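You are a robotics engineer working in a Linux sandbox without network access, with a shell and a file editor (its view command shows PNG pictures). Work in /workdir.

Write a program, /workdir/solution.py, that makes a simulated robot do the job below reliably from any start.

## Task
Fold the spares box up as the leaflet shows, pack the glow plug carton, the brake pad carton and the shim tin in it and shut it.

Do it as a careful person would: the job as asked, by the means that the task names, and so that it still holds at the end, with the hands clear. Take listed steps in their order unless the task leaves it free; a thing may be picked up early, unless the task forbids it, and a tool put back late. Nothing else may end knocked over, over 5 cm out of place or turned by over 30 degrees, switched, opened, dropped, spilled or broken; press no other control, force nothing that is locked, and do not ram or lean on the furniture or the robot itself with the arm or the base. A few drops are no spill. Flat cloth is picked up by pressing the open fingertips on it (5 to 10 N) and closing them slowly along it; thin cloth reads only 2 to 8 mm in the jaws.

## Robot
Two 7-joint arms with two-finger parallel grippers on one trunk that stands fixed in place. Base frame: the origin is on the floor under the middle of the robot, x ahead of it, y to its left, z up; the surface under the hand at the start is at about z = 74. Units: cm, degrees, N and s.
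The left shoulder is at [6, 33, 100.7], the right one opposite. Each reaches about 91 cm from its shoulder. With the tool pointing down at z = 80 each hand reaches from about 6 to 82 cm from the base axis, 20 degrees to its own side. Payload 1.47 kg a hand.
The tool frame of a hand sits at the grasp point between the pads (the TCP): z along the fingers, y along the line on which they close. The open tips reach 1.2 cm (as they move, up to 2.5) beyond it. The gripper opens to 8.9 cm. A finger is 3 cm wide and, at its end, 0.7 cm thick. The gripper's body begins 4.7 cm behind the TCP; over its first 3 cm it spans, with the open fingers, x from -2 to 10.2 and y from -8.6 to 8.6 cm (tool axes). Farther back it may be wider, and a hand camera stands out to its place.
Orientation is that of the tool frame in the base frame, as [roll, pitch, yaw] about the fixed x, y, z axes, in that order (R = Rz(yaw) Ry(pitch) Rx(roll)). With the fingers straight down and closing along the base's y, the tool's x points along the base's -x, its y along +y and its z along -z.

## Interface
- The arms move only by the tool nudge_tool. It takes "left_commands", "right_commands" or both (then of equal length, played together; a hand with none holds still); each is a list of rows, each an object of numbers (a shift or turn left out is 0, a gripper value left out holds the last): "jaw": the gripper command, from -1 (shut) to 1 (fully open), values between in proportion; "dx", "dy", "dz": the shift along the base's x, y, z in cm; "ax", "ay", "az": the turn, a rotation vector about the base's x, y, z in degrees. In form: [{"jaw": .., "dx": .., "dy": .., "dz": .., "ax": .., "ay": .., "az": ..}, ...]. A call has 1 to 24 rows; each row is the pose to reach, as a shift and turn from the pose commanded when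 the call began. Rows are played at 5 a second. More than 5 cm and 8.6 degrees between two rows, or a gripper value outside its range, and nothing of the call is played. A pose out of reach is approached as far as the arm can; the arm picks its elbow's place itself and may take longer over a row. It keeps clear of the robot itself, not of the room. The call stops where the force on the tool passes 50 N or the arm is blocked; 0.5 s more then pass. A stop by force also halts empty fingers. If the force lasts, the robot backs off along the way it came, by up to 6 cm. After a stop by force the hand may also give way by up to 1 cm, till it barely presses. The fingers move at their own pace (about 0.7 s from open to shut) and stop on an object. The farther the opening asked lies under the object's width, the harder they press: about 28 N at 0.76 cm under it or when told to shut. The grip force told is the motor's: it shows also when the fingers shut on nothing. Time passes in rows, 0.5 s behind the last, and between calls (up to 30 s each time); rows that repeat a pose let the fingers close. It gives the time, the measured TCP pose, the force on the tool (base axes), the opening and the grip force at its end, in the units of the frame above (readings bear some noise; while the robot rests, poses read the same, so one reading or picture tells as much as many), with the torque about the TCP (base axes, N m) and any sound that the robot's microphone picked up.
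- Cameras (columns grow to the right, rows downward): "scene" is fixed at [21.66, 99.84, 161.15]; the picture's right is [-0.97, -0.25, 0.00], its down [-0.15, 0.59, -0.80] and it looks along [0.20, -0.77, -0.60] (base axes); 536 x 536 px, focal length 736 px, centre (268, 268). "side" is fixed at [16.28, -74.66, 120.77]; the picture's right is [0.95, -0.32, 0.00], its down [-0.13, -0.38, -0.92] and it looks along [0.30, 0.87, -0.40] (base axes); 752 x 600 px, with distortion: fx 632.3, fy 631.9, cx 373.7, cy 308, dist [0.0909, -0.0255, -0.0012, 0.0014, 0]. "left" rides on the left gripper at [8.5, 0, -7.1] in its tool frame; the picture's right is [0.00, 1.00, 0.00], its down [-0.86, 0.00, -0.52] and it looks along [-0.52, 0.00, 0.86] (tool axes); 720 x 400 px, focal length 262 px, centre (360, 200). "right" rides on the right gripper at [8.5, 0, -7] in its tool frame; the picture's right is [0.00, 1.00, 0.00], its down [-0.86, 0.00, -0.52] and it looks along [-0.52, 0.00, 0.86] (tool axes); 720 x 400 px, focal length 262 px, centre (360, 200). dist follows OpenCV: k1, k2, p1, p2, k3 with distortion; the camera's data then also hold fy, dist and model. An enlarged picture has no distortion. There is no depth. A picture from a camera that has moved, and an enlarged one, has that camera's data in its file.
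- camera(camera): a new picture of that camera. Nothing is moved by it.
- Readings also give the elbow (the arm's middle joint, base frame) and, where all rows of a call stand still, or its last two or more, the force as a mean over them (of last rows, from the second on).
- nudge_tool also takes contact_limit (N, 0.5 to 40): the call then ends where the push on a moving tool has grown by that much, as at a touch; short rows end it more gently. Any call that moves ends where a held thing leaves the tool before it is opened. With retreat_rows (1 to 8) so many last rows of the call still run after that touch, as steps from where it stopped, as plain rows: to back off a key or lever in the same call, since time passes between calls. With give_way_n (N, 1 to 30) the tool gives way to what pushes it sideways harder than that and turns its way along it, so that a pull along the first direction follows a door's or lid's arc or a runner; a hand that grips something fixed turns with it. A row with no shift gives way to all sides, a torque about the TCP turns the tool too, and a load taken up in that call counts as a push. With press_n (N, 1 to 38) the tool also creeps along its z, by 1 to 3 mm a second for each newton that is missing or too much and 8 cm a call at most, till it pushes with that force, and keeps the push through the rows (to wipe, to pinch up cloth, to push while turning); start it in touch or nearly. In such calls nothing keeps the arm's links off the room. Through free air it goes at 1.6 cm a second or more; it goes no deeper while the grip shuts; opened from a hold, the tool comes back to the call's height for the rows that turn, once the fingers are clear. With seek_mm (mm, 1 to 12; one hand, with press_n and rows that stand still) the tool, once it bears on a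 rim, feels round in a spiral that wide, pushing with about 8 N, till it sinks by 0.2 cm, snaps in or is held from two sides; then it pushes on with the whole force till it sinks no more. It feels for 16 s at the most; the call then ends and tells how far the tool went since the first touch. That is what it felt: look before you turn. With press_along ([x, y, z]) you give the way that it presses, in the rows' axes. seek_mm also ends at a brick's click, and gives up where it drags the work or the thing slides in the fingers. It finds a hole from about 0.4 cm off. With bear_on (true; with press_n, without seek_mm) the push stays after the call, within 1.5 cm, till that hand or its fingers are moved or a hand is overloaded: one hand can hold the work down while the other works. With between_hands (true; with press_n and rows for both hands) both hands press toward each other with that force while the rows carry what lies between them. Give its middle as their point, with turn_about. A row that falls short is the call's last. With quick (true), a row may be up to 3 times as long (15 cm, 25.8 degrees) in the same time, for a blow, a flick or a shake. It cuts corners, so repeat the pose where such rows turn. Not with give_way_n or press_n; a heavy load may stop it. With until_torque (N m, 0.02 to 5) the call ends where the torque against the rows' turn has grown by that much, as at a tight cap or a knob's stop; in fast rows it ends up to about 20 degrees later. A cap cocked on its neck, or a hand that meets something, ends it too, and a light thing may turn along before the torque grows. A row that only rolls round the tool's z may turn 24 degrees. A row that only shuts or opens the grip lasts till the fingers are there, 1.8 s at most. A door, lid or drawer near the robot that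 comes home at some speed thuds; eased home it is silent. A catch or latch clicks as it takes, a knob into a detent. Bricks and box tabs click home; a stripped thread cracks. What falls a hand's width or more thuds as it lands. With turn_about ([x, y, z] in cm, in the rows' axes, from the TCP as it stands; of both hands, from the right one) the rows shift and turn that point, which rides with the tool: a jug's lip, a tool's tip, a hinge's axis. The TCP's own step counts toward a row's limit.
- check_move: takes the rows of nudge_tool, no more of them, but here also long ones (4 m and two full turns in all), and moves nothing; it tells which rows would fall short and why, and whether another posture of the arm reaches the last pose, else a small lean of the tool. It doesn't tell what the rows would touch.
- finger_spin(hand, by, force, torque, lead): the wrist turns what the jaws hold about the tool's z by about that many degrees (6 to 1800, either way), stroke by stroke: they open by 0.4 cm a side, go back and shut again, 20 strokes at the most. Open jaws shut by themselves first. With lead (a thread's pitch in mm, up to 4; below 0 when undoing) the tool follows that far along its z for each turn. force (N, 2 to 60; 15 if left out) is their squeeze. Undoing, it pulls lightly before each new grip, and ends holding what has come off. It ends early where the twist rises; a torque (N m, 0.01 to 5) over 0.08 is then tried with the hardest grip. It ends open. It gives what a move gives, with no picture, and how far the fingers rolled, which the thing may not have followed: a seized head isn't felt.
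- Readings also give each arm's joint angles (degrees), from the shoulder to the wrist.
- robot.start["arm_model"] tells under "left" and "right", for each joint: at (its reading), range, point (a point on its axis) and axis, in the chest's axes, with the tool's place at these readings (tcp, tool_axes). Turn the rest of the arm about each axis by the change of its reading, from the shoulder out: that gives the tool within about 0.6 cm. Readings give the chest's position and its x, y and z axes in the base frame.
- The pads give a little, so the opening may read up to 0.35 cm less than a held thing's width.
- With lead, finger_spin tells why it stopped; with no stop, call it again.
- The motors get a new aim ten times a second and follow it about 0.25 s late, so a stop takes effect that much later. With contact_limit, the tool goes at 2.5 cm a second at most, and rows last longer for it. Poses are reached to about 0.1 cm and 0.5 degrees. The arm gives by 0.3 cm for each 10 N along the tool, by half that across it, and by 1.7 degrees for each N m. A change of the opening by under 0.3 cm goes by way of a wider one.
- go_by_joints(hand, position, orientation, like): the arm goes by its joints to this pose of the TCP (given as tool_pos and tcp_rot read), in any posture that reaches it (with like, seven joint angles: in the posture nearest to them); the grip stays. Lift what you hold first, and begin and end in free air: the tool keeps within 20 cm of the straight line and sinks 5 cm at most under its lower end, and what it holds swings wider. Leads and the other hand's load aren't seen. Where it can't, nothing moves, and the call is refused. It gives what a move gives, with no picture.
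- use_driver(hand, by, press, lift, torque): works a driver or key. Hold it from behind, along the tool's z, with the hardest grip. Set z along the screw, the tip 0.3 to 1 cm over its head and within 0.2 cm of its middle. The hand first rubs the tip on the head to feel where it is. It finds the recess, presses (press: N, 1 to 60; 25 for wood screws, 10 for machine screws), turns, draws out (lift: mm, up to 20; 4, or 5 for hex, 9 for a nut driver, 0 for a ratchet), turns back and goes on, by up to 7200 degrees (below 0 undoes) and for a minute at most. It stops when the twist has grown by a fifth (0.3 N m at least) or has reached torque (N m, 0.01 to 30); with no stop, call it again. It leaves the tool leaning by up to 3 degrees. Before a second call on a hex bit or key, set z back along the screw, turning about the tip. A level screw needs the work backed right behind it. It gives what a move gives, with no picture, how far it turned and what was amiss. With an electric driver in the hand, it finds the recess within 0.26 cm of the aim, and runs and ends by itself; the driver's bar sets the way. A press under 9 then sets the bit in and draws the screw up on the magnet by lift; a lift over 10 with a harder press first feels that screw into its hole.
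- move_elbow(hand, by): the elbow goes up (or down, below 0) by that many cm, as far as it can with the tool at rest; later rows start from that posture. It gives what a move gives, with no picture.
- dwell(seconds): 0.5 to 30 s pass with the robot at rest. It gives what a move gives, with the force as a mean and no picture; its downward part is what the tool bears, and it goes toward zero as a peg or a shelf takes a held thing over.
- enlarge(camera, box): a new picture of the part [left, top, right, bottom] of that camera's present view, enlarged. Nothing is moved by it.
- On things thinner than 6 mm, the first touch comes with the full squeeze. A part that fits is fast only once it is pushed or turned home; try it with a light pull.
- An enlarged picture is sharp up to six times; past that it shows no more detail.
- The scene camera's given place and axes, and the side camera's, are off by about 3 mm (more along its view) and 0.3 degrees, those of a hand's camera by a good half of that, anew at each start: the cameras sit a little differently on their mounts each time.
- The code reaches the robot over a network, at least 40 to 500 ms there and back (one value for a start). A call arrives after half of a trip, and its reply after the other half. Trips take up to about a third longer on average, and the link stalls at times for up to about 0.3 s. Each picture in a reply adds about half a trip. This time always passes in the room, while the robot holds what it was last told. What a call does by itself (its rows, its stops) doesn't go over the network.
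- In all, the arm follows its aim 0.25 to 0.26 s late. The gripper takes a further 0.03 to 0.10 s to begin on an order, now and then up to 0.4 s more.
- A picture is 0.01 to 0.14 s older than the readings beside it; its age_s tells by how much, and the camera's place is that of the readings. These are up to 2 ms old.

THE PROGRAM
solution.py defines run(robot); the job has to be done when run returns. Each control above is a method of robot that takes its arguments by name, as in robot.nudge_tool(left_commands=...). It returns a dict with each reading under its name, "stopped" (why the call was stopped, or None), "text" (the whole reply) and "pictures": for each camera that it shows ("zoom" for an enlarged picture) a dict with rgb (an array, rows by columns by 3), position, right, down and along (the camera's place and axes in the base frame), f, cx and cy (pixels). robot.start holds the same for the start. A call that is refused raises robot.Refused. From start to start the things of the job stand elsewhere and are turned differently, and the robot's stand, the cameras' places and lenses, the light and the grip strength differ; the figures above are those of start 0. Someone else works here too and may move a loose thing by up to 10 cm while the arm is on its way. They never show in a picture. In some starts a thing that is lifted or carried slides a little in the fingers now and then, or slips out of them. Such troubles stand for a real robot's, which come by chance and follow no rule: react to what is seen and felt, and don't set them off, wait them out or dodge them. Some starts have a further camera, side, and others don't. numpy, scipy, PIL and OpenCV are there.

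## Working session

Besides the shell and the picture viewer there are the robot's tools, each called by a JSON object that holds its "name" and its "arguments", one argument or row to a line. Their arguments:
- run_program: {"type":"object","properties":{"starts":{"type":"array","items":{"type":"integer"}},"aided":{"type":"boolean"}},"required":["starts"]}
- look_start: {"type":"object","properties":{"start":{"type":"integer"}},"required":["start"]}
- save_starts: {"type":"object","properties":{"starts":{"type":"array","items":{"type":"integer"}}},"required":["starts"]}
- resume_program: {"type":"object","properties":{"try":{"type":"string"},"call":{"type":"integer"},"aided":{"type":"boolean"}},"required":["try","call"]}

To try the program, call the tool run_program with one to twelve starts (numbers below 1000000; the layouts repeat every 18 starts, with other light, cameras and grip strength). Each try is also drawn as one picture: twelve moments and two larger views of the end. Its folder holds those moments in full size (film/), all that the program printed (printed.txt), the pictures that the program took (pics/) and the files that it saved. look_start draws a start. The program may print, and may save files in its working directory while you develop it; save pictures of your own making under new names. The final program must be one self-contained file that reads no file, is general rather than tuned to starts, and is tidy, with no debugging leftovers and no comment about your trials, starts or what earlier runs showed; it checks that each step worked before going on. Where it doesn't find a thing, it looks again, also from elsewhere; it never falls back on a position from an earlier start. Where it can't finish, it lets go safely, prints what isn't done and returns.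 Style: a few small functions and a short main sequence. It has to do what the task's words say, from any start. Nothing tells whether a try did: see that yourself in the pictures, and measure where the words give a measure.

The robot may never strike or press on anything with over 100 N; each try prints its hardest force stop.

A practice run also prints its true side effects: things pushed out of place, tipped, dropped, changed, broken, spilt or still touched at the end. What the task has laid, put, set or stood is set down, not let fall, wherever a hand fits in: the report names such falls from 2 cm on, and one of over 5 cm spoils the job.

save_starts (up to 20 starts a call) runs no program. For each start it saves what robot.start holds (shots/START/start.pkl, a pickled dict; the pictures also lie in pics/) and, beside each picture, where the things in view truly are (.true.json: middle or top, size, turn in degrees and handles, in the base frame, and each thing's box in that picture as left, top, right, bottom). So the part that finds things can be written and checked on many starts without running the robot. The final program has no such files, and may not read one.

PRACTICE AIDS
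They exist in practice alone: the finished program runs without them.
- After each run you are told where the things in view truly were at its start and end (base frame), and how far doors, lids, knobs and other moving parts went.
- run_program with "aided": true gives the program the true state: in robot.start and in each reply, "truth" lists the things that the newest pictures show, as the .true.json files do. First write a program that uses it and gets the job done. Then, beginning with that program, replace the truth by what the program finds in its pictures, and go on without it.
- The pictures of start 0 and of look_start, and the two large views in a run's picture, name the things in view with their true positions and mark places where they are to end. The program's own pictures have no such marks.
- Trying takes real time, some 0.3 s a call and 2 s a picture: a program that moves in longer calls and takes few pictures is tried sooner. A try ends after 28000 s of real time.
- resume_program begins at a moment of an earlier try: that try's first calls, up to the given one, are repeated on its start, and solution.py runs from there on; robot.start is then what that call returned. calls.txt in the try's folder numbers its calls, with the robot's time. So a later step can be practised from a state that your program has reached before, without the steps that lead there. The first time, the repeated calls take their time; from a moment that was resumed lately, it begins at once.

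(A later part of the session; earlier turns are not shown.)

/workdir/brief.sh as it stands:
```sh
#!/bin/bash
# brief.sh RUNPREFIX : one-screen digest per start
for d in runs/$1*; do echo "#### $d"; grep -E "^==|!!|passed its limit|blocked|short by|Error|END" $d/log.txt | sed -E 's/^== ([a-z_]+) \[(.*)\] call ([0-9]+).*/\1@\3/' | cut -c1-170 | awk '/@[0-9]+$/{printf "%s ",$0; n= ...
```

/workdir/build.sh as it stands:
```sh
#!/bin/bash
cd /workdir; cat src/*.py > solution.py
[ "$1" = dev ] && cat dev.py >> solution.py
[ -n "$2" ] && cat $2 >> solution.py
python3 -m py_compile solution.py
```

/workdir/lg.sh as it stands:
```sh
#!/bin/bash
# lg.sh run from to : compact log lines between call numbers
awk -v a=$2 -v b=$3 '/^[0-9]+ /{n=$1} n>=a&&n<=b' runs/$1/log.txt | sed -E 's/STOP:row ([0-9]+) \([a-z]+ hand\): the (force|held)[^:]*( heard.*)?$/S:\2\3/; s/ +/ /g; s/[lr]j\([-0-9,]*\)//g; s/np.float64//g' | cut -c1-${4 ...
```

```bash
cd /workdir; ./lg.sh 060_start11 0 60 170
```

```text
1 rest [[-64, -16, 48, 120, 13, 72, 159], [-66, 34, 94, 102, -34, 81, -56]]
2 rest [[-65, 33, 93, 102, -34, 82, -56], [-65, 34, 93, 102, -34, 82, -56]]
3 find_blank l(3.9,10.7,20.5) r(4.1,-10.6,20.7) 
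6 find_blank l(8.2,12.9,15.1) r(7.8,-12.9,14.8) 
 spares glow err(-0.15,-0.01,1) brak err(0.05,0.01,0) shim err(-0.19,-0.39,79)
8 BLANK err(-0.04,-0.10,0.0) z74.02 [ 0.22 0.22 -0.29 0.06 -0.11 0.26] [-0. -0.1 -0.17 0.04 0.17 -0.01]
 shift [ 0. -3. 0.]
9 make_room l(4.2,-0.1,2.4)w0.00 r(5.0,-53.6,26.8) 
10 make_room l(4.6,-0.0,0.3) S:force
11 make_room l(4.6,-0.0,0.2)F(-3,2,8) 
12 make_room l(5.1,-2.9,0.3)F(0,3,6) box(35.9, 11.7, -6.0, 0) 
13 make_room l(5.0,-3.0,3.5) 
14 make_room l(4.0,10.4,20.7)w8.89 r(3.8,-10.5,20.2) 
16 LOOK1 err(-0.07,-0.07,0.3) agree [1.0, 1.0] 0.2s
 spares glow err(-0.09,0.03,-0) brak err(0.05,0.01,0) shim err(0.08,-0.28,-48)
== hold_down ['left'] call 16 t=39.2
17 hold_down l(1.0,2.9,6.7)w0.00 r(-0.1,-9.3,15.7) 
19 LOOK2 err(-0.06,-0.04,0.3) agree [1.01, 1.01] 0.2s
 spares glow err(-0.09,0.03,-0) brak err(0.05,0.01,0) shim err(0.18,-0.21,-49)
20 hold_down l(1.0,2.8,2.4) 
21 hold_down l(1.1,2.6,1.1)F(-0,2,3) S:force
22 hold_down l(1.1,2.5,1.0)F(-2,3,17) 
23 hold_down l(1.1,2.5,1.0)F(-5,3,31) 
24 hold_down l(1.1,2.5,1.0)F(-1,-1,31) 
26 LOOK3 err(-0.04,-0.01,0.3) agree [1.0, 1.0] 0.2s
== raise_side ['right', 2] call 26 t=50.7
27 lift_edge r(1.8,-13.2,2.5)w0.00 
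28 lift_edge r(2.2,-13.3,0.7) 
29 lift_edge r(2.1,-13.2,-0.0) S:force
30 lift_edge r(2.2,-13.2,-0.0)F(-1,-1,2) 
31 lift_edge r(2.2,-12.5,-0.0)F(-1,-9,6) 
32 lift_edge r(2.2,-12.3,-0.0)F(-3,-21,15) 
33 lift_edge r(2.3,-11.1,2.8)F(-2,-13,6) RS=42 
34 lift_edge r(2.2,-13.5,3.5) RS=16 
35 raise_side r(2.1,-13.6,3.5) 
36 overfold_side r(2.0,-5.3,2.1)F(-2,-7,9) RS=140 RF=-11 RB=-11 
37 overfold_side r(2.0,-5.2,2.0)F(-1,-6,11) RS=143 RF=-19 RB=-19 
38 overfold_side r(2.0,-5.2,2.0)F(-2,-4,12) RF=-22 RB=-22 
39 overfold_side r(2.0,-5.1,1.9)F(-1,-2,10) RS=146 RF=-27 RB=-27 
40 overfold_side r(2.1,-10.8,6.8) RS=87 RF=-12 RB=-12 
41 look_over_side r(-0.1,-9.4,15.4)w8.84 
43 LOOK4 err(-0.07,-0.05,-0.3) RS=86/87 agree [0.99, 0.98] 0.3s
== hold_down ['right'] call 43 t=97.0
44 release l(0.6,2.7,3.4) box(35.9, 11.9, -5.0, 0) 
45 hold_down l(0.1,9.7,15.4)w8.87 r(1.2,-2.7,7.1)w0.00 
47 LOOK5 err(-0.04,-0.10,-0.3) agree [1.0, 1.01] 0.2s
 spares glow err(0.02,-0.05,-1) brak err(0.03,-0.04,0) shim err(0.18,-0.21,-49)
48 hold_down r(1.0,-2.3,2.2) 
49 hold_down r(0.8,-2.4,1.1) S:force
50 hold_down r(0.8,-2.4,1.0)F(-1,-6,16) 
51 hold_down r(0.8,-2.4,1.0)F(-1,-6,32) 
52 hold_down r(0.8,-2.5,1.0)F(0,1,31) 
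54 LOOK6 err(-0.01,-0.12,-0.3) agree [1.01, 1.0] 0.2s
== raise_side ['left', 2] call 54 t=109.5
55 lift_edge l(2.0,13.0,2.5)w0.00 
56 lift_edge l(1.9,13.3,0.7) 
57 lift_edge l(2.0,13.4,-0.0) r(0.8,-2.5,1.1)F(1,-1,3) S:force
58 lift_edge l(2.0,13.4,-0.0)F(-3,1,5) 
59 lift_edge l(2.1,12.6,-0.0)F(-5,9,15) r(0.8,-2.6,1.1)F(0,-0,3) 
60 lift_edge l(2.1,12.2,-0.0)F(1,1,1) box(35.8, 11.4, -5.0, 0) S:force
60 !! Mishap: stopped in row 5 (left hand): the force on the tool passed its limit at 50 N (the readings are from after the stop); the commanded pose is now the measured 
```

View /workdir/tmp/a.png

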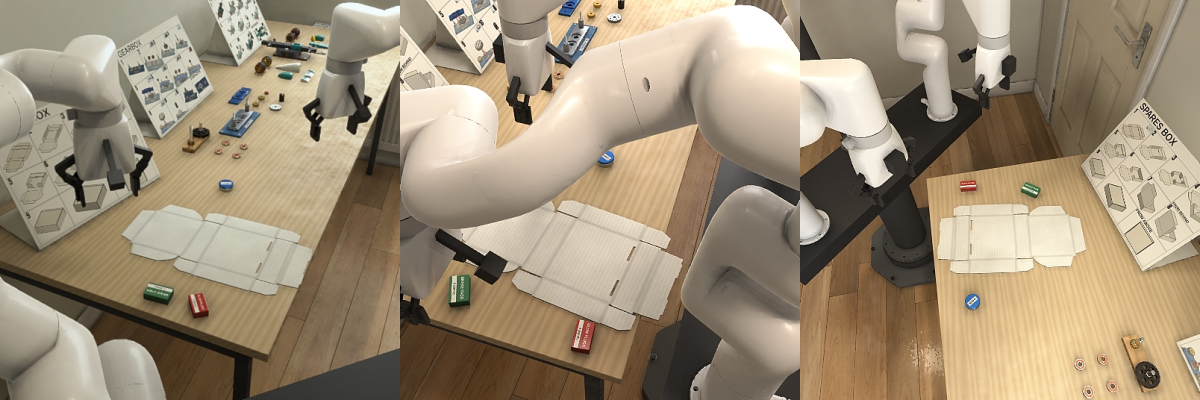

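```bash
cd /workdir; grep -n "^==" runs/060_start11/log.txt | head -30; ./lg.sh 060_start11 170 215 150
```

```text
16:== hold_down ['left'] call 16 t=39.2
26:== raise_side ['right', 2] call 26 t=50.7
43:== hold_down ['right'] call 43 t=97.0
54:== raise_side ['left', 2] call 54 t=109.5
71:== hold_down ['right'] call 69 t=137.2
81:== raise_side ['left', 2] call 79 t=149.6
98:== fold_ears ['left'] call 96 t=194.8
111:== hold_down ['left', 3.4] call 109 t=226.4
122:== fold_ears ['right'] call 120 t=239.5
135:== lock_front ['right'] call 133 t=272.2
264:== hold_down ['left', 3.4] call 269 t=517.6
274:== fold_ears ['right'] call 279 t=529.8
275:== lock_front ['right'] call 279 t=529.8
317:== raise_back [] call 322 t=627.1
335:== pack [] call 341 t=670.4
337:== pack_spare ['glow plug carton'] call 341 t=670.4
353:== pack_spare ['brake pad carton'] call 355 t=701.5
372:== pack_spare ['shim tin'] call 371 t=737.1
387:== bring_round [] call 384 t=764.1
396:== crease_wings [] call 393 t=782.5
408:== lower_lid [] call 405 t=814.6
419:== crease_flap ['right', np.float64(31.823119589513368)] call 418 t=844.2
430:== tuck_flap ['right', np.float64(34.13490652666927)] call 429 t=868.0
443:== press_lid ['right'] call 442 t=893.3
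170 lift_edge r(-14.3,0.1,0.2)F(-1,1,2) 
171 lift_edge r(-11.4,0.1,3.9) IW=-2 
172 lift_edge r(-15.4,0.1,4.8) 
173 lock_front r(-7.9,-9.3,15.3)w8.91 
175 LOOK17 err(0.03,-0.05,-0.2) FW=-0/1 WT=3/-2 IW=-4/-2 agree [0.96, 1.05] 0.3s
176 lift_edge r(-17.6,0.1,2.4)w0.01 
177 lift_edge r(-17.4,0.1,0.7) 
178 lift_edge r(-17.2,-0.1,-0.2) 
179 lift_edge r(-17.3,-0.2,0.1) 
180 lift_edge r(-16.4,-0.1,0.1) 
181 lift_edge r(-15.9,-0.1,0.2) 
182 lift_edge r(-15.3,-0.2,0.2)F(-0,1,2) 
183 lift_edge r(-14.8,-0.2,0.2)F(-2,0,2) 
184 lift_edge r(-14.1,-0.1,0.2)F(-2,1,2) 
185 lift_edge r(-11.2,-0.0,4.3) 
186 lift_edge r(-15.1,-0.1,5.1) 
187 lock_front r(-7.9,-9.8,15.8)w8.88 
189 LOOK18 err(0.06,-0.04,-0.2) FW=-1/1 WT=4/-1 IW=-5/-2 agree [1.0, 0.97] 0.3s
190 lift_edge r(-17.4,0.3,2.5)w0.00 
191 lift_edge r(-17.7,-0.2,0.5) 
192 lift_edge r(-17.5,-0.2,-0.5) 
193 lift_edge r(-17.4,-0.3,0.1) 
194 lift_edge r(-16.6,-0.2,0.2) 
195 lift_edge r(-15.9,-0.2,0.2)F(1,0,2) 
196 lift_edge r(-15.4,-0.2,0.1)F(-2,0,2) IW=-3 
197 lift_edge r(-15.0,-0.2,0.1)F(-2,0,3) 
198 lift_edge r(-14.5,-0.2,0.2)F(-3,-0,4) 
199 lift_edge r(-11.5,-0.1,3.8) IW=-2 
200 lift_edge r(-15.8,-0.3,4.6) 
201 lock_front r(-7.8,-9.7,15.3)w8.87 box(36.1, 11.1, -5.0, 0) 
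203 LOOK19 err(-0.02,-0.04,-0.2) FW=-0/1 WT=4/-2 IW=-5/-2 agree [0.98, 0.97] 0.3s
204 lift_edge r(-17.8,-0.1,2.6)w0.00 
205 lift_edge r(-17.6,-0.0,0.7) 
206 lift_edge r(-17.3,0.1,-0.3) 
207 lift_edge r(-17.3,0.1,-0.0) 
208 lift_edge r(-16.4,0.1,0.1)F(-2,1,2) 
209 lift_edge r(-16.0,0.1,0.1)F(-1,2,2) IW=-3 
210 lift_edge r(-15.4,0.2,0.2)F(-1,-0,3) 
211 lift_edge r(-14.8,0.1,0.1)F(-2,0,3) 
212 lift_edge r(-14.4,0.1,0.2)F(-3,-1,4) 
213 lift_edge r(-11.3,0.1,4.0) IW=-2 
214 lift_edge r(-15.5,0.1,4.8) 
215 lock_front r(-7.6,-9.4,15.7)w8.90 
```

```bash
cd /workdir; ./brief.sh 060 | cut -c1-400
```

```text
#### runs/060_start0
hold_down@8 raise_side@18 hold_down@35 raise_side@46 fold_ears@64 hold_down@77 fold_ears@88 lock_front@101 raise_back@145 pack@164 pack_spare@164 pack_spare@177 pack_spare@190 bring_round@203 crease_wings@203 lower_lid@215 crease_flap@228 tuck_flap@239 press_lid@251 
260 !! The box is packed and shut.
END real 983s LS=89 LF=90 LB=92 RS=88 RF=90 RB=90 WT=89 IW=90 FW=90 BW=91 LID=90 LW=87 RW=87 FL=91

#### runs/060_start1
hold_down@16 raise_side@26 hold_down@43 raise_side@54 fold_ears@72 hold_down@85 fold_ears@96 lock_front@109 
122 stand_front r(-17.7,-1.0,5.4)w0.56    right hand out of reach, approached as far as the arm can: row 16 (row 16: the arm would meet the other arm; short by 0.7 cm and
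122 !! Mishap: a place is out of reach
124 let_go r(-18.0,-1.1,7.3)    right hand out of reach, approached as far as the arm can: row 2 (row 2: the arm would meet the other arm; short by 0.8 cm and 0.0 degrees
127 rest r(-18.0,-1.2,9.9)    right hand out of reach, approached as far as the arm can: row 1 (row 1: the arm would meet the other arm; short by 0.5 cm and 0.0 degrees) 
hold_down@141 fold_ears@151 lock_front@151 raise_back@182 pack@201 pack_spare@201 pack_spare@214 pack_spare@227 bring_round@240 crease_wings@249 lower_lid@261 crease_flap@274 tuck_flap@285 press_lid@297 
306 !! The box is packed and shut.
END real 1145s RS=89 RF=90 RB=92 LS=88 LF=90 LB=90 WT=81 IW=100 FW=91 LID=90 RW=86 BW=89 LW=86 FL=89

#### runs/060_start10
hold_down@8 raise_side@18 hold_down@35 raise_side@46 fold_ears@66 hold_down@79 fold_ears@90 lock_front@103 raise_back@159 pack@178 pack_spare@178 pack_spare@191 pack_spare@204 bring_round@217 crease_wings@226 lower_lid@238 crease_flap@251 tuck_flap@262 press_lid@274 
283 !! The box is packed and shut.
END real 1014s LS=88 LF=90 LB=91 RS=88 RF=90 RB=89 WT=85 IW=94 FW=90 BW=89 LID=90 LW=86 RW=86 FL=89

#### runs/060_start11
hold_down@16 raise_side@26 hold_down@43 raise_side@54 
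57 lift_edge l(2.0,13.4,-0.0) r(0.8,-2.5,1.1)F(1,-1,3)   STOP:row 6 (left hand): the force on the tool passed its limit at 50  lj(-107,-4)
60 lift_edge l(2.1,12.2,-0.0)F(1,1,1)  box(35.8, 11.4, -5.0, 0)  STOP:row 5 (left hand): the force on the tool passed its limit at 50  lj(-105,-5)
60 !! Mishap: stopped in row 5 (left hand): the force on the tool passed its limit at 50 N (the readings are from after the stop); the commanded pose is now the measured 
hold_down@69 raise_side@79 fold_ears@96 hold_down@109 fold_ears@120 lock_front@133 
259 !! Mishap: the front wall is not locked
hold_down@269 fold_ears@279 lock_front@279 
293 stand_front r(-18.9,0.1,1.0)    right hand out of reach, approached as far as the arm can: row 1 (row 1: the arm would meet the robot's body; short by 0.9 cm and 0.0 
raise_back@322 pack@341 pack_spare@341 pack_spare@355 pack_spare@371 bring_round@384 crease_wings@393 lower_lid@405 crease_flap@418 tuck_flap@429 press_lid@442 
451 !! The box is packed and shut.
END real 1438s RS=89 RF=90 RB=92 LS=89 LF=90 LB=90 FW=90 WT=86 IW=94 BW=89 LID=91 RW=87 LW=86 FL=88

#### runs/060_start12
hold_down@8 raise_side@18 hold_down@35 raise_side@46 fold_ears@64 hold_down@77 fold_ears@88 lock_front@101 raise_back@157 
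158 raise_back l(-0.7,11.1,15.2)w6.31 r(0.6,-12.0,12.8)w5.07    right hand out of reach, approached as far as the arm can: row 4 (row 4: the arm would meet the robot's bo
158 !! Mishap: a place is out of reach
159 let_go r(0.8,-11.9,10.4)w5.07    right hand out of reach, approached as far as the arm can: row 6 (row 6: the arm would meet the robot's body; short by 0.5 cm and 0.0
raise_back@168 pack@187 pack_spare@187 pack_spare@201 pack_spare@215 bring_round@228 crease_wings@237 
238 crease_wings l(16.5,13.6,20.1)w5.06 r(15.2,-13.0,20.8)w4.96    right hand out of reach, approached as far as the arm can: row 5 (row 5: joint 6 at its end (1 is at th
238 !! Mishap: a place is out of reach
239 let_go r(15.3,-13.5,21.1)    right hand out of reach, approached as far as the arm can: row 1 (row 1: joint 3, 6 at its end (1 is at the shoulder); short by 0.4 cm an
crease_wings@245 lower_lid@257 crease_flap@270 tuck_flap@281 press_lid@292 
301 !! The box is packed and shut.
END real 1094s RS=88 RF=90 RB=89 LS=88 LF=90 LB=90 WT=84 IW=97 FW=91 BW=90 LID=90 RW=86 LW=86 FL=89

#### runs/060_start13
hold_down@8 raise_side@18 hold_down@35 raise_side@46 fold_ears@64 hold_down@77 fold_ears@88 lock_front@101 raise_back@157 pack@176 pack_spare@176 pack_spare@189 pack_spare@203 bring_round@216 crease_wings@225 lower_lid@237 crease_flap@250 tuck_flap@261 press_lid@272 
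281 !! The box is packed and shut.
END real 1008s LS=88 LF=90 LB=90 RS=88 RF=90 RB=90 WT=88 IW=92 FW=91 BW=91 LID=90 LW=86 RW=86 FL=91

#### runs/060_start14
hold_down@8 raise_side@18 hold_down@35 raise_side@46 fold_ears@77 hold_down@90 fold_ears@101 lock_front@114 raise_back@170 pack@189 pack_spare@189 pack_spare@203 pack_spare@216 bring_round@229 crease_wings@238 lower_lid@250 crease_flap@263 tuck_flap@274 press_lid@286 
295 !! The box is packed and shut.
END real 1201s LS=89 LF=89 LB=90 RS=90 RF=90 RB=92 WT=87 IW=92 FW=90 BW=89 LID=91 LW=87 RW=88 FL=88

#### runs/060_start15
hold_down@8 raise_side@18 hold_down@35 raise_side@46 fold_ears@64 hold_down@77 fold_ears@88 lock_front@102 raise_back@157 pack@176 pack_spare@176 pack_spare@189 pack_spare@202 bring_round@215 crease_wings@224 lower_lid@236 crease_flap@249 tuck_flap@260 press_lid@272 
281 !! The box is packed and shut.
END real 1146s LS=89 LF=90 LB=89 RS=88 RF=90 RB=91 WT=89 IW=92 FW=89 BW=91 LID=90 LW=86 RW=86 FL=90

#### runs/060_start16
hold_down@8 raise_side@18 hold_down@36 raise_side@47 fold_ears@66 hold_down@79 fold_ears@90 lock_front@103 raise_back@144 pack@163 pack_spare@163 pack_spare@177 pack_spare@192 bring_round@205 crease_wings@214 lower_lid@226 crease_flap@239 tuck_flap@250 press_lid@261 
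270 !! The box is packed and shut.
END real 1021s LS=88 LF=90 LB=90 RS=88 RF=90 RB=90 WT=86 IW=95 FW=89 BW=91 LID=90 RW=86 LW=86 FL=89

#### runs/060_start4
hold_down@8 raise_side@18 hold_down@35 raise_side@46 fold_ears@66 hold_down@79 fold_ears@90 lock_front@103 raise_back@145 pack@164 pack_spare@164 pack_spare@177 pack_spare@190 bring_round@203 crease_wings@212 lower_lid@224 crease_flap@237 tuck_flap@248 press_lid@260 
269 !! The box is packed and shut.
END real 1029s LS=88 LF=90 LB=92 RS=88 RF=90 RB=91 WT=86 IW=93 FW=89 BW=90 LID=90 LW=86 RW=87 FL=88

#### runs/060_start8
hold_down@8 raise_side@18 hold_down@35 raise_side@46 fold_ears@74 hold_down@87 fold_ears@98 lock_front@111 raise_back@167 pack@186 pack_spare@186 pack_spare@199 pack_spare@212 bring_round@225 crease_wings@234 lower_lid@246 crease_flap@259 tuck_flap@270 press_lid@281 
290 !! The box is packed and shut.
END real 1076s RS=89 RF=91 RB=91 LS=89 LF=90 LB=89 WT=91 IW=88 FW=91 BW=91 LID=90 RW=87 LW=87 FL=90

#### runs/060_start9
hold_down@8 raise_side@18 hold_down@36 raise_side@47 fold_ears@66 hold_down@80 fold_ears@91 lock_front@104 raise_back@146 pack@165 pack_spare@165 pack_spare@178 pack_spare@191 bring_round@204 crease_wings@213 lower_lid@225 crease_flap@238 tuck_flap@249 press_lid@261 
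270 !! The box is packed and shut.
END real 987s RS=88 RF=90 RB=90 LS=88 LF=90 LB=90 WT=85 IW=97 FW=90 LID=90 RW=86 BW=89 LW=86 FL=88
```

```bash
cd /workdir; ./lg.sh 060_start1 109 130 260; echo; ./lg.sh 060_start12 150 168 330; ./lg.sh 060_start12 226 240 330
```

```text
109 LOOK11 err(0.01,-0.03,-0.1) RB=90/92 RF=89/92 RS=86/86 agree [0.96, 0.97] 0.5s
== lock_front ['right'] call 109 t=261.4
110 lift_edge r(-17.8,0.0,2.5)w0.00 
111 lift_edge r(-17.3,-0.0,0.9) 
112 lift_edge r(-17.1,-0.2,-0.0) S:force
113 lift_edge r(-17.1,-0.1,-0.0)F(2,1,2) 
114 lift_edge r(-16.8,-0.2,-0.0)F(-7,1,3) 
115 lift_edge r(-16.8,-0.2,-0.0)F(-8,-0,3) 
116 lift_edge r(-16.8,-0.2,-0.0)F(-10,2,2) 
117 lift_edge r(-13.9,-0.1,4.0)F(-5,-3,6) WT=15 IW=54 box(40.6, 17.9, -31.0, 0) 
118 lift_edge r(-17.9,-0.0,4.4) WT=2 IW=24 
119 lock_front r(-8.0,-9.4,15.5)w8.87 
121 LOOK12 err(-0.05,-0.09,0.5) FW=1/-0 WT=-2/2 IW=26/24 agree [0.92, 0.97] 0.3s
122 stand_front r(-17.7,-1.0,5.4)w0.56 right hand out of reach, approached as far as the arm can: row 16 (row 16: the arm would meet the other arm; short by 0.7 cm and 3.0 degrees) [[-68, 65, 74, 128, -40, 53, -88], [38, 49, 50, 88, -48, 63, 123]]
122 !! Mishap: a place is out of reach
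123 let_go r(-17.7,-0.9,5.4)w1.77 
124 let_go r(-18.0,-1.1,7.3) right hand out of reach, approached as far as the arm can: row 2 (row 2: the arm would meet the other arm; short by 0.8 cm and 0.0 degrees) [[-68, 65, 74, 128, -40, 53, -88], [38, 47, 51, 88, -46, 65, 122]]
125 let_go l(2.6,2.5,1.5) box(40.3, 18.1, -30.0, 0) 
126 let_go l(2.7,6.8,8.2) 
127 rest r(-18.0,-1.2,9.9) right hand out of reach, approached as far as the arm can: row 1 (row 1: the arm would meet the other arm; short by 0.5 cm and 0.0 degrees) [[-74, 61, 83, 123, -32, 66, -91], [38, 45, 52, 87, -44, 67, 121]]
128 rest [[-74, 61, 83, 123, -32, 66, -91], [-66, 34, 94, 102, -34, 81, -56]]
129 rest l(2.7,6.8,20.0) 
130 rest [[-65, 33, 93, 102, -34, 82, -56], [-66, 34, 94, 102, -34, 82, -56]]

150 press_front l(-6.5,4.6,5.5)F(-3,1,30) WT=86 IW=93 
151 press_front l(-6.7,4.6,7.6) box(37.5, 3.3, -31.0, 0) 
152 press_front l(3.9,17.0,20.7)w8.87 
153 lock_front r(-6.9,-4.0,1.4)w3.21 
154 lock_front r(-6.8,-4.1,9.2) 
155 lock_front r(-8.0,-9.5,15.7)w8.88 
157 LOOK13 err(0.01,-0.25,0.4) FW=87/89 WT=96/86 IW=94/93 agree [0.77, 0.88] 0.3s
== raise_back [] call 157 t=356.7
158 raise_back l(-0.7,11.1,15.2)w6.31 r(0.6,-12.0,12.8)w5.07 right hand out of reach, approached as far as the arm can: row 4 (row 4: the arm would meet the robot's body; short by 1.7 cm and 1.0 degrees) [[-69, 63, 96, 128, -34, 66, -73], [-118, 35, 151, 178, -1, -2, -26]]
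158 !! Mishap: a place is out of reach
159 let_go r(0.8,-11.9,10.4)w5.07 right hand out of reach, approached as far as the arm can: row 6 (row 6: the arm would meet the robot's body; short by 0.5 cm and 0.0 degrees) [[-69, 62, 96, 128, -34, 66, -73], [-90, 31, 142, 172, 66, -14, -79]]
160 let_go l(-0.7,11.3,15.5)w7.51 
161 let_go l(-0.6,12.8,18.1) 
162 rest r(0.9,-12.1,20.1)w5.07 
163 rest [[-71, 62, 99, 125, -32, 71, -74], [-65, 34, 93, 102, -34, 82, -56]]
164 rest l(-0.6,12.8,20.6) 
165 rest [[-65, 35, 93, 102, -35, 82, -55], [-65, 34, 93, 102, -34, 82, -56]]
166 attempt l(3.9,10.4,20.4)w8.80 r(4.0,-10.4,20.5)w8.85 
168 LOOK14 err(-0.02,-0.01,-0.1) BW=-1/-0 LID=1/0 agree [0.99, 1.0] 0.5s
== raise_back [] call 168 t=376.3
226 pack l(4.1,10.5,26.3) r(4.1,-10.3,26.4)w8.88  
228 LOOK19 err(0.00,0.02,0.0) BW=45/46 LID=20/19 agree [1.0, 0.98] 0.4s
 spares glow err(-0.25,-0.31,-1) brak err(0.04,0.16,-0) shim err(-0.04,-0.19,-51)
== bring_round [] call 228 t=510.1
229 bring_round l(-21.1,30.0,27.0) r(-6.9,-0.1,6.9)w3.00  
230 pinch_front_wall r(-6.7,0.1,2.5) 
231 pinch_front_wall r(-6.7,0.0,2.4)w0.96 IW=97 
232 bring_round r(-6.7,-0.1,2.5)w0.96 BW=46 box(38.1, 3.2, -3.0, 0) 
233 bring_round r(-6.7,-0.1,2.5)w2.96 WT=82 
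234 bring_round r(-6.6,0.0,7.6) 
235 bring_round l(4.0,10.6,26.4) r(3.9,-10.5,26.6)w8.88 
237 LOOK20 err(-0.08,-0.10,0.1) BW=44/46 LID=19/19 agree [1.0, 0.99] 0.4s
== crease_wings [] call 237 t=528.8
238 crease_wings l(16.5,13.6,20.1)w5.06 r(15.2,-13.0,20.8)w4.96 right hand out of reach, approached as far as the arm can: row 5 (row 5: joint 6 at its end (1 is at the shoulder); short by 1.6 cm and 3.0 degrees)  [[-42, 44, 62, 88, 3, 83, -68], [-170, -56, 173, 47, -137, -95, 103]]
238 !! Mishap: a place is out of reach
239 let_go r(15.3,-13.5,21.1) right hand out of reach, approached as far as the arm can: row 1 (row 1: joint 3, 6 at its end (1 is at the shoulder); short by 0.4 cm and 0.0 degrees  [[-42, 44, 62, 88, 3, 83, -68], [-170, -56, 172, 46, -136, -96, 103]]
240 let_go l(16.8,14.2,20.9) 
```

```bash
cd /workdir; for s in 8 13 14 15; do echo "## $s"; awk '/== lock_front/{p=1} /== raise_back/{p=0} p' runs/060_start$s/log.txt | grep -E "roll_front|pinch_front|LOOK|stand_front" | sed -E 's/[lr]j\([-0-9,]*\)//g; s/ +/ /g' | cut -c1-130; done
```

```text
## 8
122 LOOK12 err(0.06,0.01,0.1) FW=0/-0 WT=1/5 IW=29/23 agree [0.98, 0.97] 0.3s
123 stand_front r(-18.8,-0.2,4.2)w0.01 
124 stand_front r(-18.9,0.1,0.3) 
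125 stand_front r(-12.2,-0.0,1.9)F(-4,0,1) FW=41 WT=11 IW=27 GAP0.1 
126 stand_front r(-8.7,0.0,3.1)F(-7,1,-2) LF=90 FW=91 WT=7 IW=25 
127 stand_front r(-8.7,-0.0,3.1)F(-6,0,-1) 
128 stand_front r(-14.5,-0.1,4.8) LF=89 FW=51 
129 roll_front r(-14.6,-0.0,4.9) 
130 roll_front r(-6.6,-0.0,6.3) FW=90 IW=26 
131 roll_front r(-3.8,0.1,2.8)F(-0,-0,5) RS=89 FW=87 WT=87 IW=49 
132 roll_front r(-3.8,0.1,2.8)F(1,0,5) 
133 roll_front r(-8.9,0.0,8.3) RS=87 FW=52 WT=50 IW=26 
134 pinch_front r(-8.9,-4.2,3.7)w6.09 FW=50 
135 pinch_front r(-5.6,-3.7,3.4)F(-6,-1,5)w3.33 LF=92 RF=92 FW=91 WT=74 IW=36 
136 pinch_front r(-5.5,-3.8,2.7)F(-4,-1,5) WT=82 IW=42 
137 pinch_front r(-5.6,-3.8,2.2)F(-0,-2,3) RS=89 LF=90 RF=91 FW=89 WT=87 STOP:row 4 (right hand): the held thing left the tool; th
138 pinch_front r(-6.6,-3.8,1.0)F(2,1,6)w1.33 WT=71 IW=103 
143 LOOK13 err(0.11,0.09,0.2) FW=88/90 WT=85/77 IW=90/102 agree [0.98, 1.08] 0.3s
144 roll_front r(-14.6,-0.1,4.6)w0.00 IW=102 
145 roll_front r(-6.7,0.1,6.4) WT=78 
146 roll_front r(-4.0,0.1,2.7) 
147 roll_front 
148 roll_front r(-8.6,0.1,8.5) 
149 pinch_front r(-8.8,-3.9,3.8)w6.02 
150 pinch_front r(-5.6,-3.9,3.2)F(-3,1,-0)w3.54 WT=81 IW=98 heard: click, click 
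151 pinch_front r(-5.6,-4.0,2.6)F(-3,1,0) 
152 pinch_front r(-6.9,-3.9,0.9)F(-3,-0,2)w0.95 
167 LOOK14 err(0.02,-0.12,0.5) FW=89/89 WT=85/94 IW=90/85 agree [0.78, 0.87] 0.5s
## 13
113 LOOK11 err(-0.02,-0.00,-0.0) FW=0/-0 WT=6/5 IW=22/23 agree [0.97, 0.94] 0.2s
114 stand_front l(-19.0,0.1,4.4)w0.02 
115 stand_front l(-18.8,-0.1,0.3) 
116 stand_front l(-12.1,-0.1,1.9)F(-4,-0,1) FW=41 WT=11 IW=26 GAP0.1 
117 stand_front l(-8.7,0.0,3.1)F(-5,0,-1) RF=90 FW=91 WT=7 IW=24 
118 stand_front l(-8.7,0.0,3.2)F(-5,1,-1) 
119 stand_front l(-14.5,-0.1,4.7) RF=89 FW=51 
120 roll_front l(-14.6,-0.0,4.9) 
121 roll_front l(-6.7,-0.0,6.3) FW=90 IW=26 
122 roll_front l(-3.7,-0.1,2.9)F(0,-0,5) LS=88 FW=87 WT=85 IW=49 
123 roll_front l(-3.7,-0.1,2.8)F(1,0,4) RS=89 WT=87 
124 roll_front l(-8.6,-0.2,8.3) LS=87 FW=52 WT=49 IW=26 
125 pinch_front l(-8.7,3.9,3.8)w6.04 
126 pinch_front l(-5.5,4.0,2.8)F(-1,-1,3)w3.45 LS=89 RF=90 FW=91 WT=81 IW=41 
127 pinch_front l(-5.5,4.1,2.5)F(-1,0,2) WT=85 
128 pinch_front l(-6.4,4.0,0.8)F(5,-1,4)w1.80 FW=88 WT=79 IW=88 
133 LOOK12 err(0.09,-0.09,-0.1) FW=51/52 WT=49/53 IW=54/46 agree [1.0, 0.94] 0.7s
134 roll_front l(-14.6,-0.0,4.8)w0.01 
135 roll_front l(-6.7,-0.0,6.2) 
136 roll_front l(-3.9,-0.0,3.9)F(0,12,28) LS=90 RS=90 FW=60 WT=47 IW=76 
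137 roll_front LF=102 RF=102 FW=63 
138 roll_front l(-8.5,0.2,8.4) LS=87 RS=88 LF=90 RF=89 FW=52 WT=53 IW=46 
139 pinch_front l(-8.7,4.1,3.8)w6.03 FW=44 
140 pinch_front l(-5.5,3.8,3.2)F(-2,0,2)w3.54 LF=92 RF=91 FW=91 WT=62 IW=54 
141 pinch_front l(-5.6,3.9,2.6)F(-3,0,2) WT=68 IW=61 
142 pinch_front l(-6.8,4.0,0.7)w0.92 LF=90 RF=90 WT=72 IW=108 
157 LOOK13 err(-0.10,0.07,0.1) FW=88/89 WT=95/90 IW=94/90 agree [0.99, 1.0] 0.3s
## 14
125 LOOK12 err(-0.04,-0.12,0.1) FW=1/-0 WT=-2/4 IW=29/25 agree [0.99, 1.02] 0.4s
126 stand_front l(-18.6,0.2,4.3)w0.00 
127 stand_front l(-18.9,0.1,0.5) 
128 stand_front l(-12.3,-0.3,1.9)F(-6,-0,3) FW=38 WT=9 IW=31 GAP-0.1 
129 stand_front l(-8.6,-0.1,3.2)F(-4,-0,1) FW=91 WT=5 IW=26 
130 stand_front l(-8.6,-0.1,3.2)F(-3,-0,-0) 
131 stand_front l(-14.5,-0.1,4.8) FW=51 
132 roll_front l(-14.7,-0.0,4.8) 
133 roll_front l(-6.7,-0.1,6.4) FW=89 IW=29 
134 roll_front l(-3.7,-0.1,3.0)F(1,-0,5) LS=88 FW=87 WT=83 IW=52 
135 roll_front l(-3.7,-0.1,2.9)F(1,-1,4) WT=85 IW=50 
136 roll_front l(-8.5,0.1,8.6) FW=52 WT=48 IW=28 
137 pinch_front l(-8.9,4.0,3.8)w6.02 FW=48 
138 pinch_front l(-5.3,3.9,3.2)F(-2,-1,3)w3.52 FW=91 WT=74 IW=40 
139 pinch_front l(-5.4,4.0,2.7) WT=81 IW=45 STOP:row 2 (left hand): the held thing left the tool; the commanded p 
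140 pinch_front l(-5.4,4.0,2.6)F(0,0,2) WT=83 
141 pinch_front l(-6.3,4.0,0.7)F(6,2,6)w1.89 RS=90 FW=88 WT=81 IW=85 
146 LOOK13 err(0.03,-0.16,0.0) FW=53/52 WT=49/52 IW=49/44 agree [1.0, 1.02] 0.3s
147 roll_front l(-14.5,0.1,4.9)w0.01 
148 roll_front l(-6.8,-0.2,6.3) 
149 roll_front l(-3.6,-0.1,3.5)F(2,8,26) LS=92 RS=92 LF=95 RF=96 FW=75 WT=39 IW=88 
150 roll_front l(-3.5,-0.2,3.2)F(5,6,21) FW=79 WT=40 
151 roll_front l(-8.6,-0.2,8.0) LS=87 LF=89 RF=90 FW=52 WT=52 IW=50 
152 pinch_front l(-8.7,3.8,3.5)w6.02 FW=42 
153 pinch_front l(-5.6,4.0,3.4)F(-2,-0,2)w3.54 FW=88 WT=60 IW=56 
154 pinch_front l(-5.6,4.1,2.8)F(-4,2,4)w4.52 FW=81 WT=28 IW=91 
155 pinch_front l(-6.8,4.0,0.9)F(2,-0,0)w0.96 FW=90 WT=70 IW=110 
170 LOOK14 err(-0.13,-0.09,0.2) FW=88/89 WT=94/90 IW=94/89 agree [0.98, 1.0] 0.3s
## 15
113 LOOK11 err(0.04,-0.14,-0.5) FW=1/-0 WT=3/5 IW=25/26 agree [0.97, 0.72] 0.2s
114 stand_front l(-19.0,0.1,4.1)w0.00 
115 stand_front l(-18.8,0.1,0.2) 
116 stand_front l(-12.1,-0.1,1.8)F(-7,-1,1) FW=37 WT=10 IW=31 box(43.0, -8.5, 1.0, 0) GAP-0.2 
117 stand_front l(-8.4,0.0,3.2)F(-2,-1,-1) FW=91 WT=6 IW=27 
118 stand_front l(-8.4,0.1,3.2)F(-3,-0,-1) 
119 stand_front l(-14.5,0.0,4.6) FW=51 
120 roll_front l(-14.5,0.0,4.9) 
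121 roll_front l(-6.7,-0.0,6.3) FW=88 IW=29 
122 roll_front l(-3.7,-0.1,2.9)F(1,-1,6) LS=89 RS=89 RF=89 WT=86 IW=54 
123 roll_front l(-3.7,-0.1,2.8)F(2,-1,5) WT=88 
124 roll_front l(-8.6,-0.0,8.2) LS=87 RS=87 LF=89 FW=52 WT=50 IW=29 
125 pinch_front l(-8.7,4.1,3.7)w6.05 FW=48 
126 pinch_front l(-5.4,3.8,3.2)w3.48 LF=90 FW=87 WT=76 IW=41 
127 pinch_front l(-5.5,3.9,2.6)F(1,1,2) RS=88 WT=83 IW=48 
128 pinch_front l(-6.4,3.8,0.9)F(6,-1,2)w1.39 LS=89 FW=89 WT=71 IW=102 
133 LOOK12 err(0.13,-0.20,0.5) FW=87/90 WT=88/78 IW=90/101 agree [1.11, 0.92] 0.3s
134 roll_front l(-14.7,-0.2,4.7)w0.01 
135 roll_front l(-6.5,0.1,6.3) 
136 roll_front l(-3.8,0.2,2.6) 
137 roll_front 
138 roll_front l(-8.4,0.4,8.4) 
139 pinch_front l(-8.6,4.1,3.7)w6.07 
140 pinch_front l(-5.6,4.0,3.0)F(-3,1,3)w3.52 WT=80 IW=99 heard: click, click 
141 pinch_front l(-5.6,4.0,2.7)F(-4,2,2) RF=91 
142 pinch_front l(-6.9,4.0,0.9)F(-5,0,3)w0.92 
157 LOOK13 err(0.06,-0.24,-0.3) FW=88/89 WT=88/90 IW=90/89 agree [0.99, 0.98] 0.3s
```

```bash
cd /workdir; for d in runs/060*; do echo -n "$d: "; grep -oE "^[0-9]+ [a-z_]+ .*[lr]j\([-0-9,]*\)" $d/log.txt | sed -E 's/^([0-9]+) ([a-z_]+) .*([lr]j\([-0-9,]*\))/\2 \3/' | awk '{if($1!=p){printf "%s%s ",$1,$2}; p=$1}END{print ""}' | cut -c1-420; done; cat mkexp.py
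```

```text
runs/060_start0: pinch_earrj(-22,-26) look_over_siderj(-6,-9) pinch_earlj(-20,-18) stand_frontlj(-48,-8) roll_frontlj(-57,-8) pinch_frontlj(-63,-11) press_frontlj(-111,-11) lock_frontlj(-111,-11) raise_backrj(-2,-9) pack_sparerj(-35,-38) packrj(-13,-10) pack_sparerj(-35,-38) packrj(-12,-12) pack_sparelj(-74,-53) packrj(-24,-13) crease_wingslj(-136,-48) shutrj(-6,-11) lower_lidlj(-108,-28) shutrj(-5,-13) backedlj(-80,-6) crease_flaplj
runs/060_start1: find_blankrj(-70,-4) stand_frontrj(-60,-47) roll_frontrj(-70,-38) pinch_frontrj(-65,-37) press_frontrj(-92,-22) lock_frontrj(-92,-22) packrj(0,-26) pack_sparerj(-24,-36) packrj(1,-26) pack_sparerj(-10,-3) packrj(6,-25) bring_roundrj(-25,-12) shutrj(2,-9) backedrj(-24,-28) tuck_flaprj(-38,-31) press_lidrj(-69,-23) 
runs/060_start10: pack_sparelj(-72,-10) bring_roundlj(-99,-46) pinch_front_walllj(-101,-50) bring_roundlj(-79,-28) shutlj(-40,-18) backedlj(-52,-32) crease_flaplj(-57,-32) shutlj(-21,-23) backedlj(-16,-66) tuck_flaplj(-25,-52) shutlj(-5,-20) let_golj(4,-19) stand_backlj(-24,-36) 
runs/060_start11: find_blankrj(-67,-2) lift_edgelj(-107,-1) pinch_earlj(-14,-48) look_over_sidelj(17,-23) hold_downlj(26,-2) pinch_earrj(-6,-4) look_over_siderj(16,-12) lock_frontrj(26,-24) let_gorj(20,-32) restrj(20,-35) lock_frontrj(21,-25) stand_frontrj(-35,-37) roll_frontrj(-49,-24) pinch_frontrj(-48,-25) press_frontrj(-94,-15) lock_frontrj(-95,-15) pack_sparerj(-145,46) bring_roundrj(-88,-20) pinch_front_wallrj(-89,-25) bring_rou
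runs/060_start12: find_blankrj(43,-34) hold_downrj(50,-28) lift_edgerj(14,-0) raise_siderj(15,-4) overfold_siderj(19,-12) look_over_siderj(48,-27) hold_downrj(47,-27) pinch_earrj(27,-8) look_over_siderj(51,-28) lock_frontrj(52,-30) roll_frontrj(-63,-25) pinch_frontrj(-59,-21) press_frontrj(-99,-11) lock_frontrj(-99,-11) raise_backrj(-57,-34) pack_sparerj(-101,-25) packrj(-59,-41) pack_sparerj(-101,-23) packrj(-58,-40) pack_sparelj(-14
runs/060_start13: lift_edgelj(-91,-15) raise_sidelj(-86,-13) overfold_sidelj(-99,-21) look_over_sidelj(11,-16) lock_frontlj(23,-21) stand_frontlj(-59,-35) roll_frontlj(-71,-28) pinch_frontlj(-68,-27) lock_frontlj(-95,-24) roll_frontlj(-88,-23) pinch_frontlj(-88,-20) press_frontlj(-111,-16) lock_frontlj(-111,-16) pack_sparelj(-93,-12) packlj(-19,-31) pack_sparelj(-32,-37) packlj(-10,-29) shutrj(-42,-26) tuck_flaplj(-67,-4) shutrj(-39,-
runs/060_start14: lift_edgelj(-92,-4) raise_sidelj(-91,-0) overfold_sidelj(-92,-14) pinch_earrj(-22,-17) look_over_siderj(-12,-1) pinch_earlj(-86,-21) look_over_sidelj(6,-23) lock_frontlj(20,-39) stand_frontlj(-26,-35) roll_frontlj(-31,-21) pinch_frontlj(-33,-25) lock_frontlj(-75,-17) roll_frontlj(-74,-4) pinch_frontlj(-76,-4) press_frontlj(-105,-5) lock_frontlj(-104,-5) raise_backrj(-14,-3) pack_sparerj(-46,-41) packrj(-22,-2) pack_s
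runs/060_start15: lift_edgerj(-98,-15) raise_siderj(-96,-14) overfold_siderj(-107,-16) pinch_earrj(-19,-27) look_over_siderj(-7,-11) lock_frontlj(7,-17) stand_frontlj(-44,-28) roll_frontlj(-57,-21) pinch_frontlj(-60,-23) lock_frontlj(-95,-25) roll_frontlj(-82,-15) pinch_frontlj(-85,-15) press_frontlj(-108,-17) lock_frontlj(-108,-17) raise_backrj(-0,-12) pack_sparerj(-28,-37) packrj(-7,-12) pack_sparerj(-28,-36) packrj(-6,-12) pack_spa
runs/060_start16: pinch_earrj(-39,-16) pack_sparerj(-56,-44) packlj(-121,-10) pack_sparerj(-56,-44) packlj(-121,-9) pack_sparelj(-146,45) packlj(-107,-12) bring_roundrj(-68,-50) pinch_front_walllj(-94,-38) bring_roundlj(-83,-29) shutrj(-31,-14) crease_flaplj(-3,-0) shutrj(-30,-26) backedlj(-16,-45) tuck_flaplj(-31,-43) shutrj(-30,-27) press_lidrj(-34,-21) shutrj(-31,-28) let_gorj(-31,-28) stand_backrj(-51,-42) 
runs/060_start4: pinch_earlj(-37,-12) look_over_sidelj(-16,-8) lock_frontlj(0,-22) stand_frontlj(-52,-28) roll_frontlj(-63,-20) pinch_frontlj(-67,-22) press_frontlj(-120,-14) lock_frontlj(-120,-14) pack_sparelj(-113,-30) bring_roundlj(-101,-19) pinch_front_walllj(-102,-25) bring_roundlj(-95,-13) shutlj(-39,-18) backedrj(-65,-12) crease_flaprj(-71,-16) shutrj(-4,-13) backedrj(-13,-49) tuck_flaprj(-26,-44) shutrj(-13,-15) press_lidlj(-
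runs/060_start8: lift_edgerj(-96,-6) raise_siderj(-95,-3) overfold_siderj(-99,-15) pinch_earrj(-86,-19) look_over_siderj(15,-22) lock_frontrj(25,-29) stand_frontrj(-51,-36) roll_frontrj(-61,-27) pinch_frontrj(-57,-26) lock_frontrj(-87,-22) roll_frontrj(-84,-19) pinch_frontrj(-84,-15) press_frontrj(-112,-12) lock_frontrj(-112,-12) packrj(-18,-37) bring_roundrj(-68,-32) pinch_front_wallrj(-73,-36) bring_roundrj(-72,-26) shutrj(-4,-13) 
runs/060_start9: lift_edgerj(-92,-14) raise_siderj(-90,-12) overfold_siderj(-102,-18) pinch_earlj(-39,-10) raise_backlj(-100,-17) pack_sparelj(-55,-58) packlj(-98,-23) pack_sparelj(-11,-52) bring_roundlj(-41,-39) shutlj(-2,-7) crease_flaplj(21,-8) shutlj(19,-11) backedlj(-4,-37) tuck_flaplj(-24,-34) press_lidrj(-76,-5) 
#!/usr/bin/env python3
# mkexp.py markfile usepose 'code' : build solution.py with an experiment that restores a mark and runs code
import sys,pickle,numpy as np,subprocess
d=pickle.load(open(sys.argv[1],'rb'))
def conv(x):
    if isinstance(x,dict): return {k:conv(v) for k,v in x.items()}
    if isinstance(x,(np.ndarray,np.generic)): return x.tolist()
    if isinstance(x,set): return list(x)
    return x
code='\n'.join('    '+l for l in sys.argv[3].split('\n'))
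open('/workdir/exp.py','w').write(f"def experiment(robot):\n    arms,box=restore(robot,{conv(d)!r},{sys.argv[2]})\n{code}\n")
subprocess.run(['/workdir/build.sh','dev','exp.py'])
```

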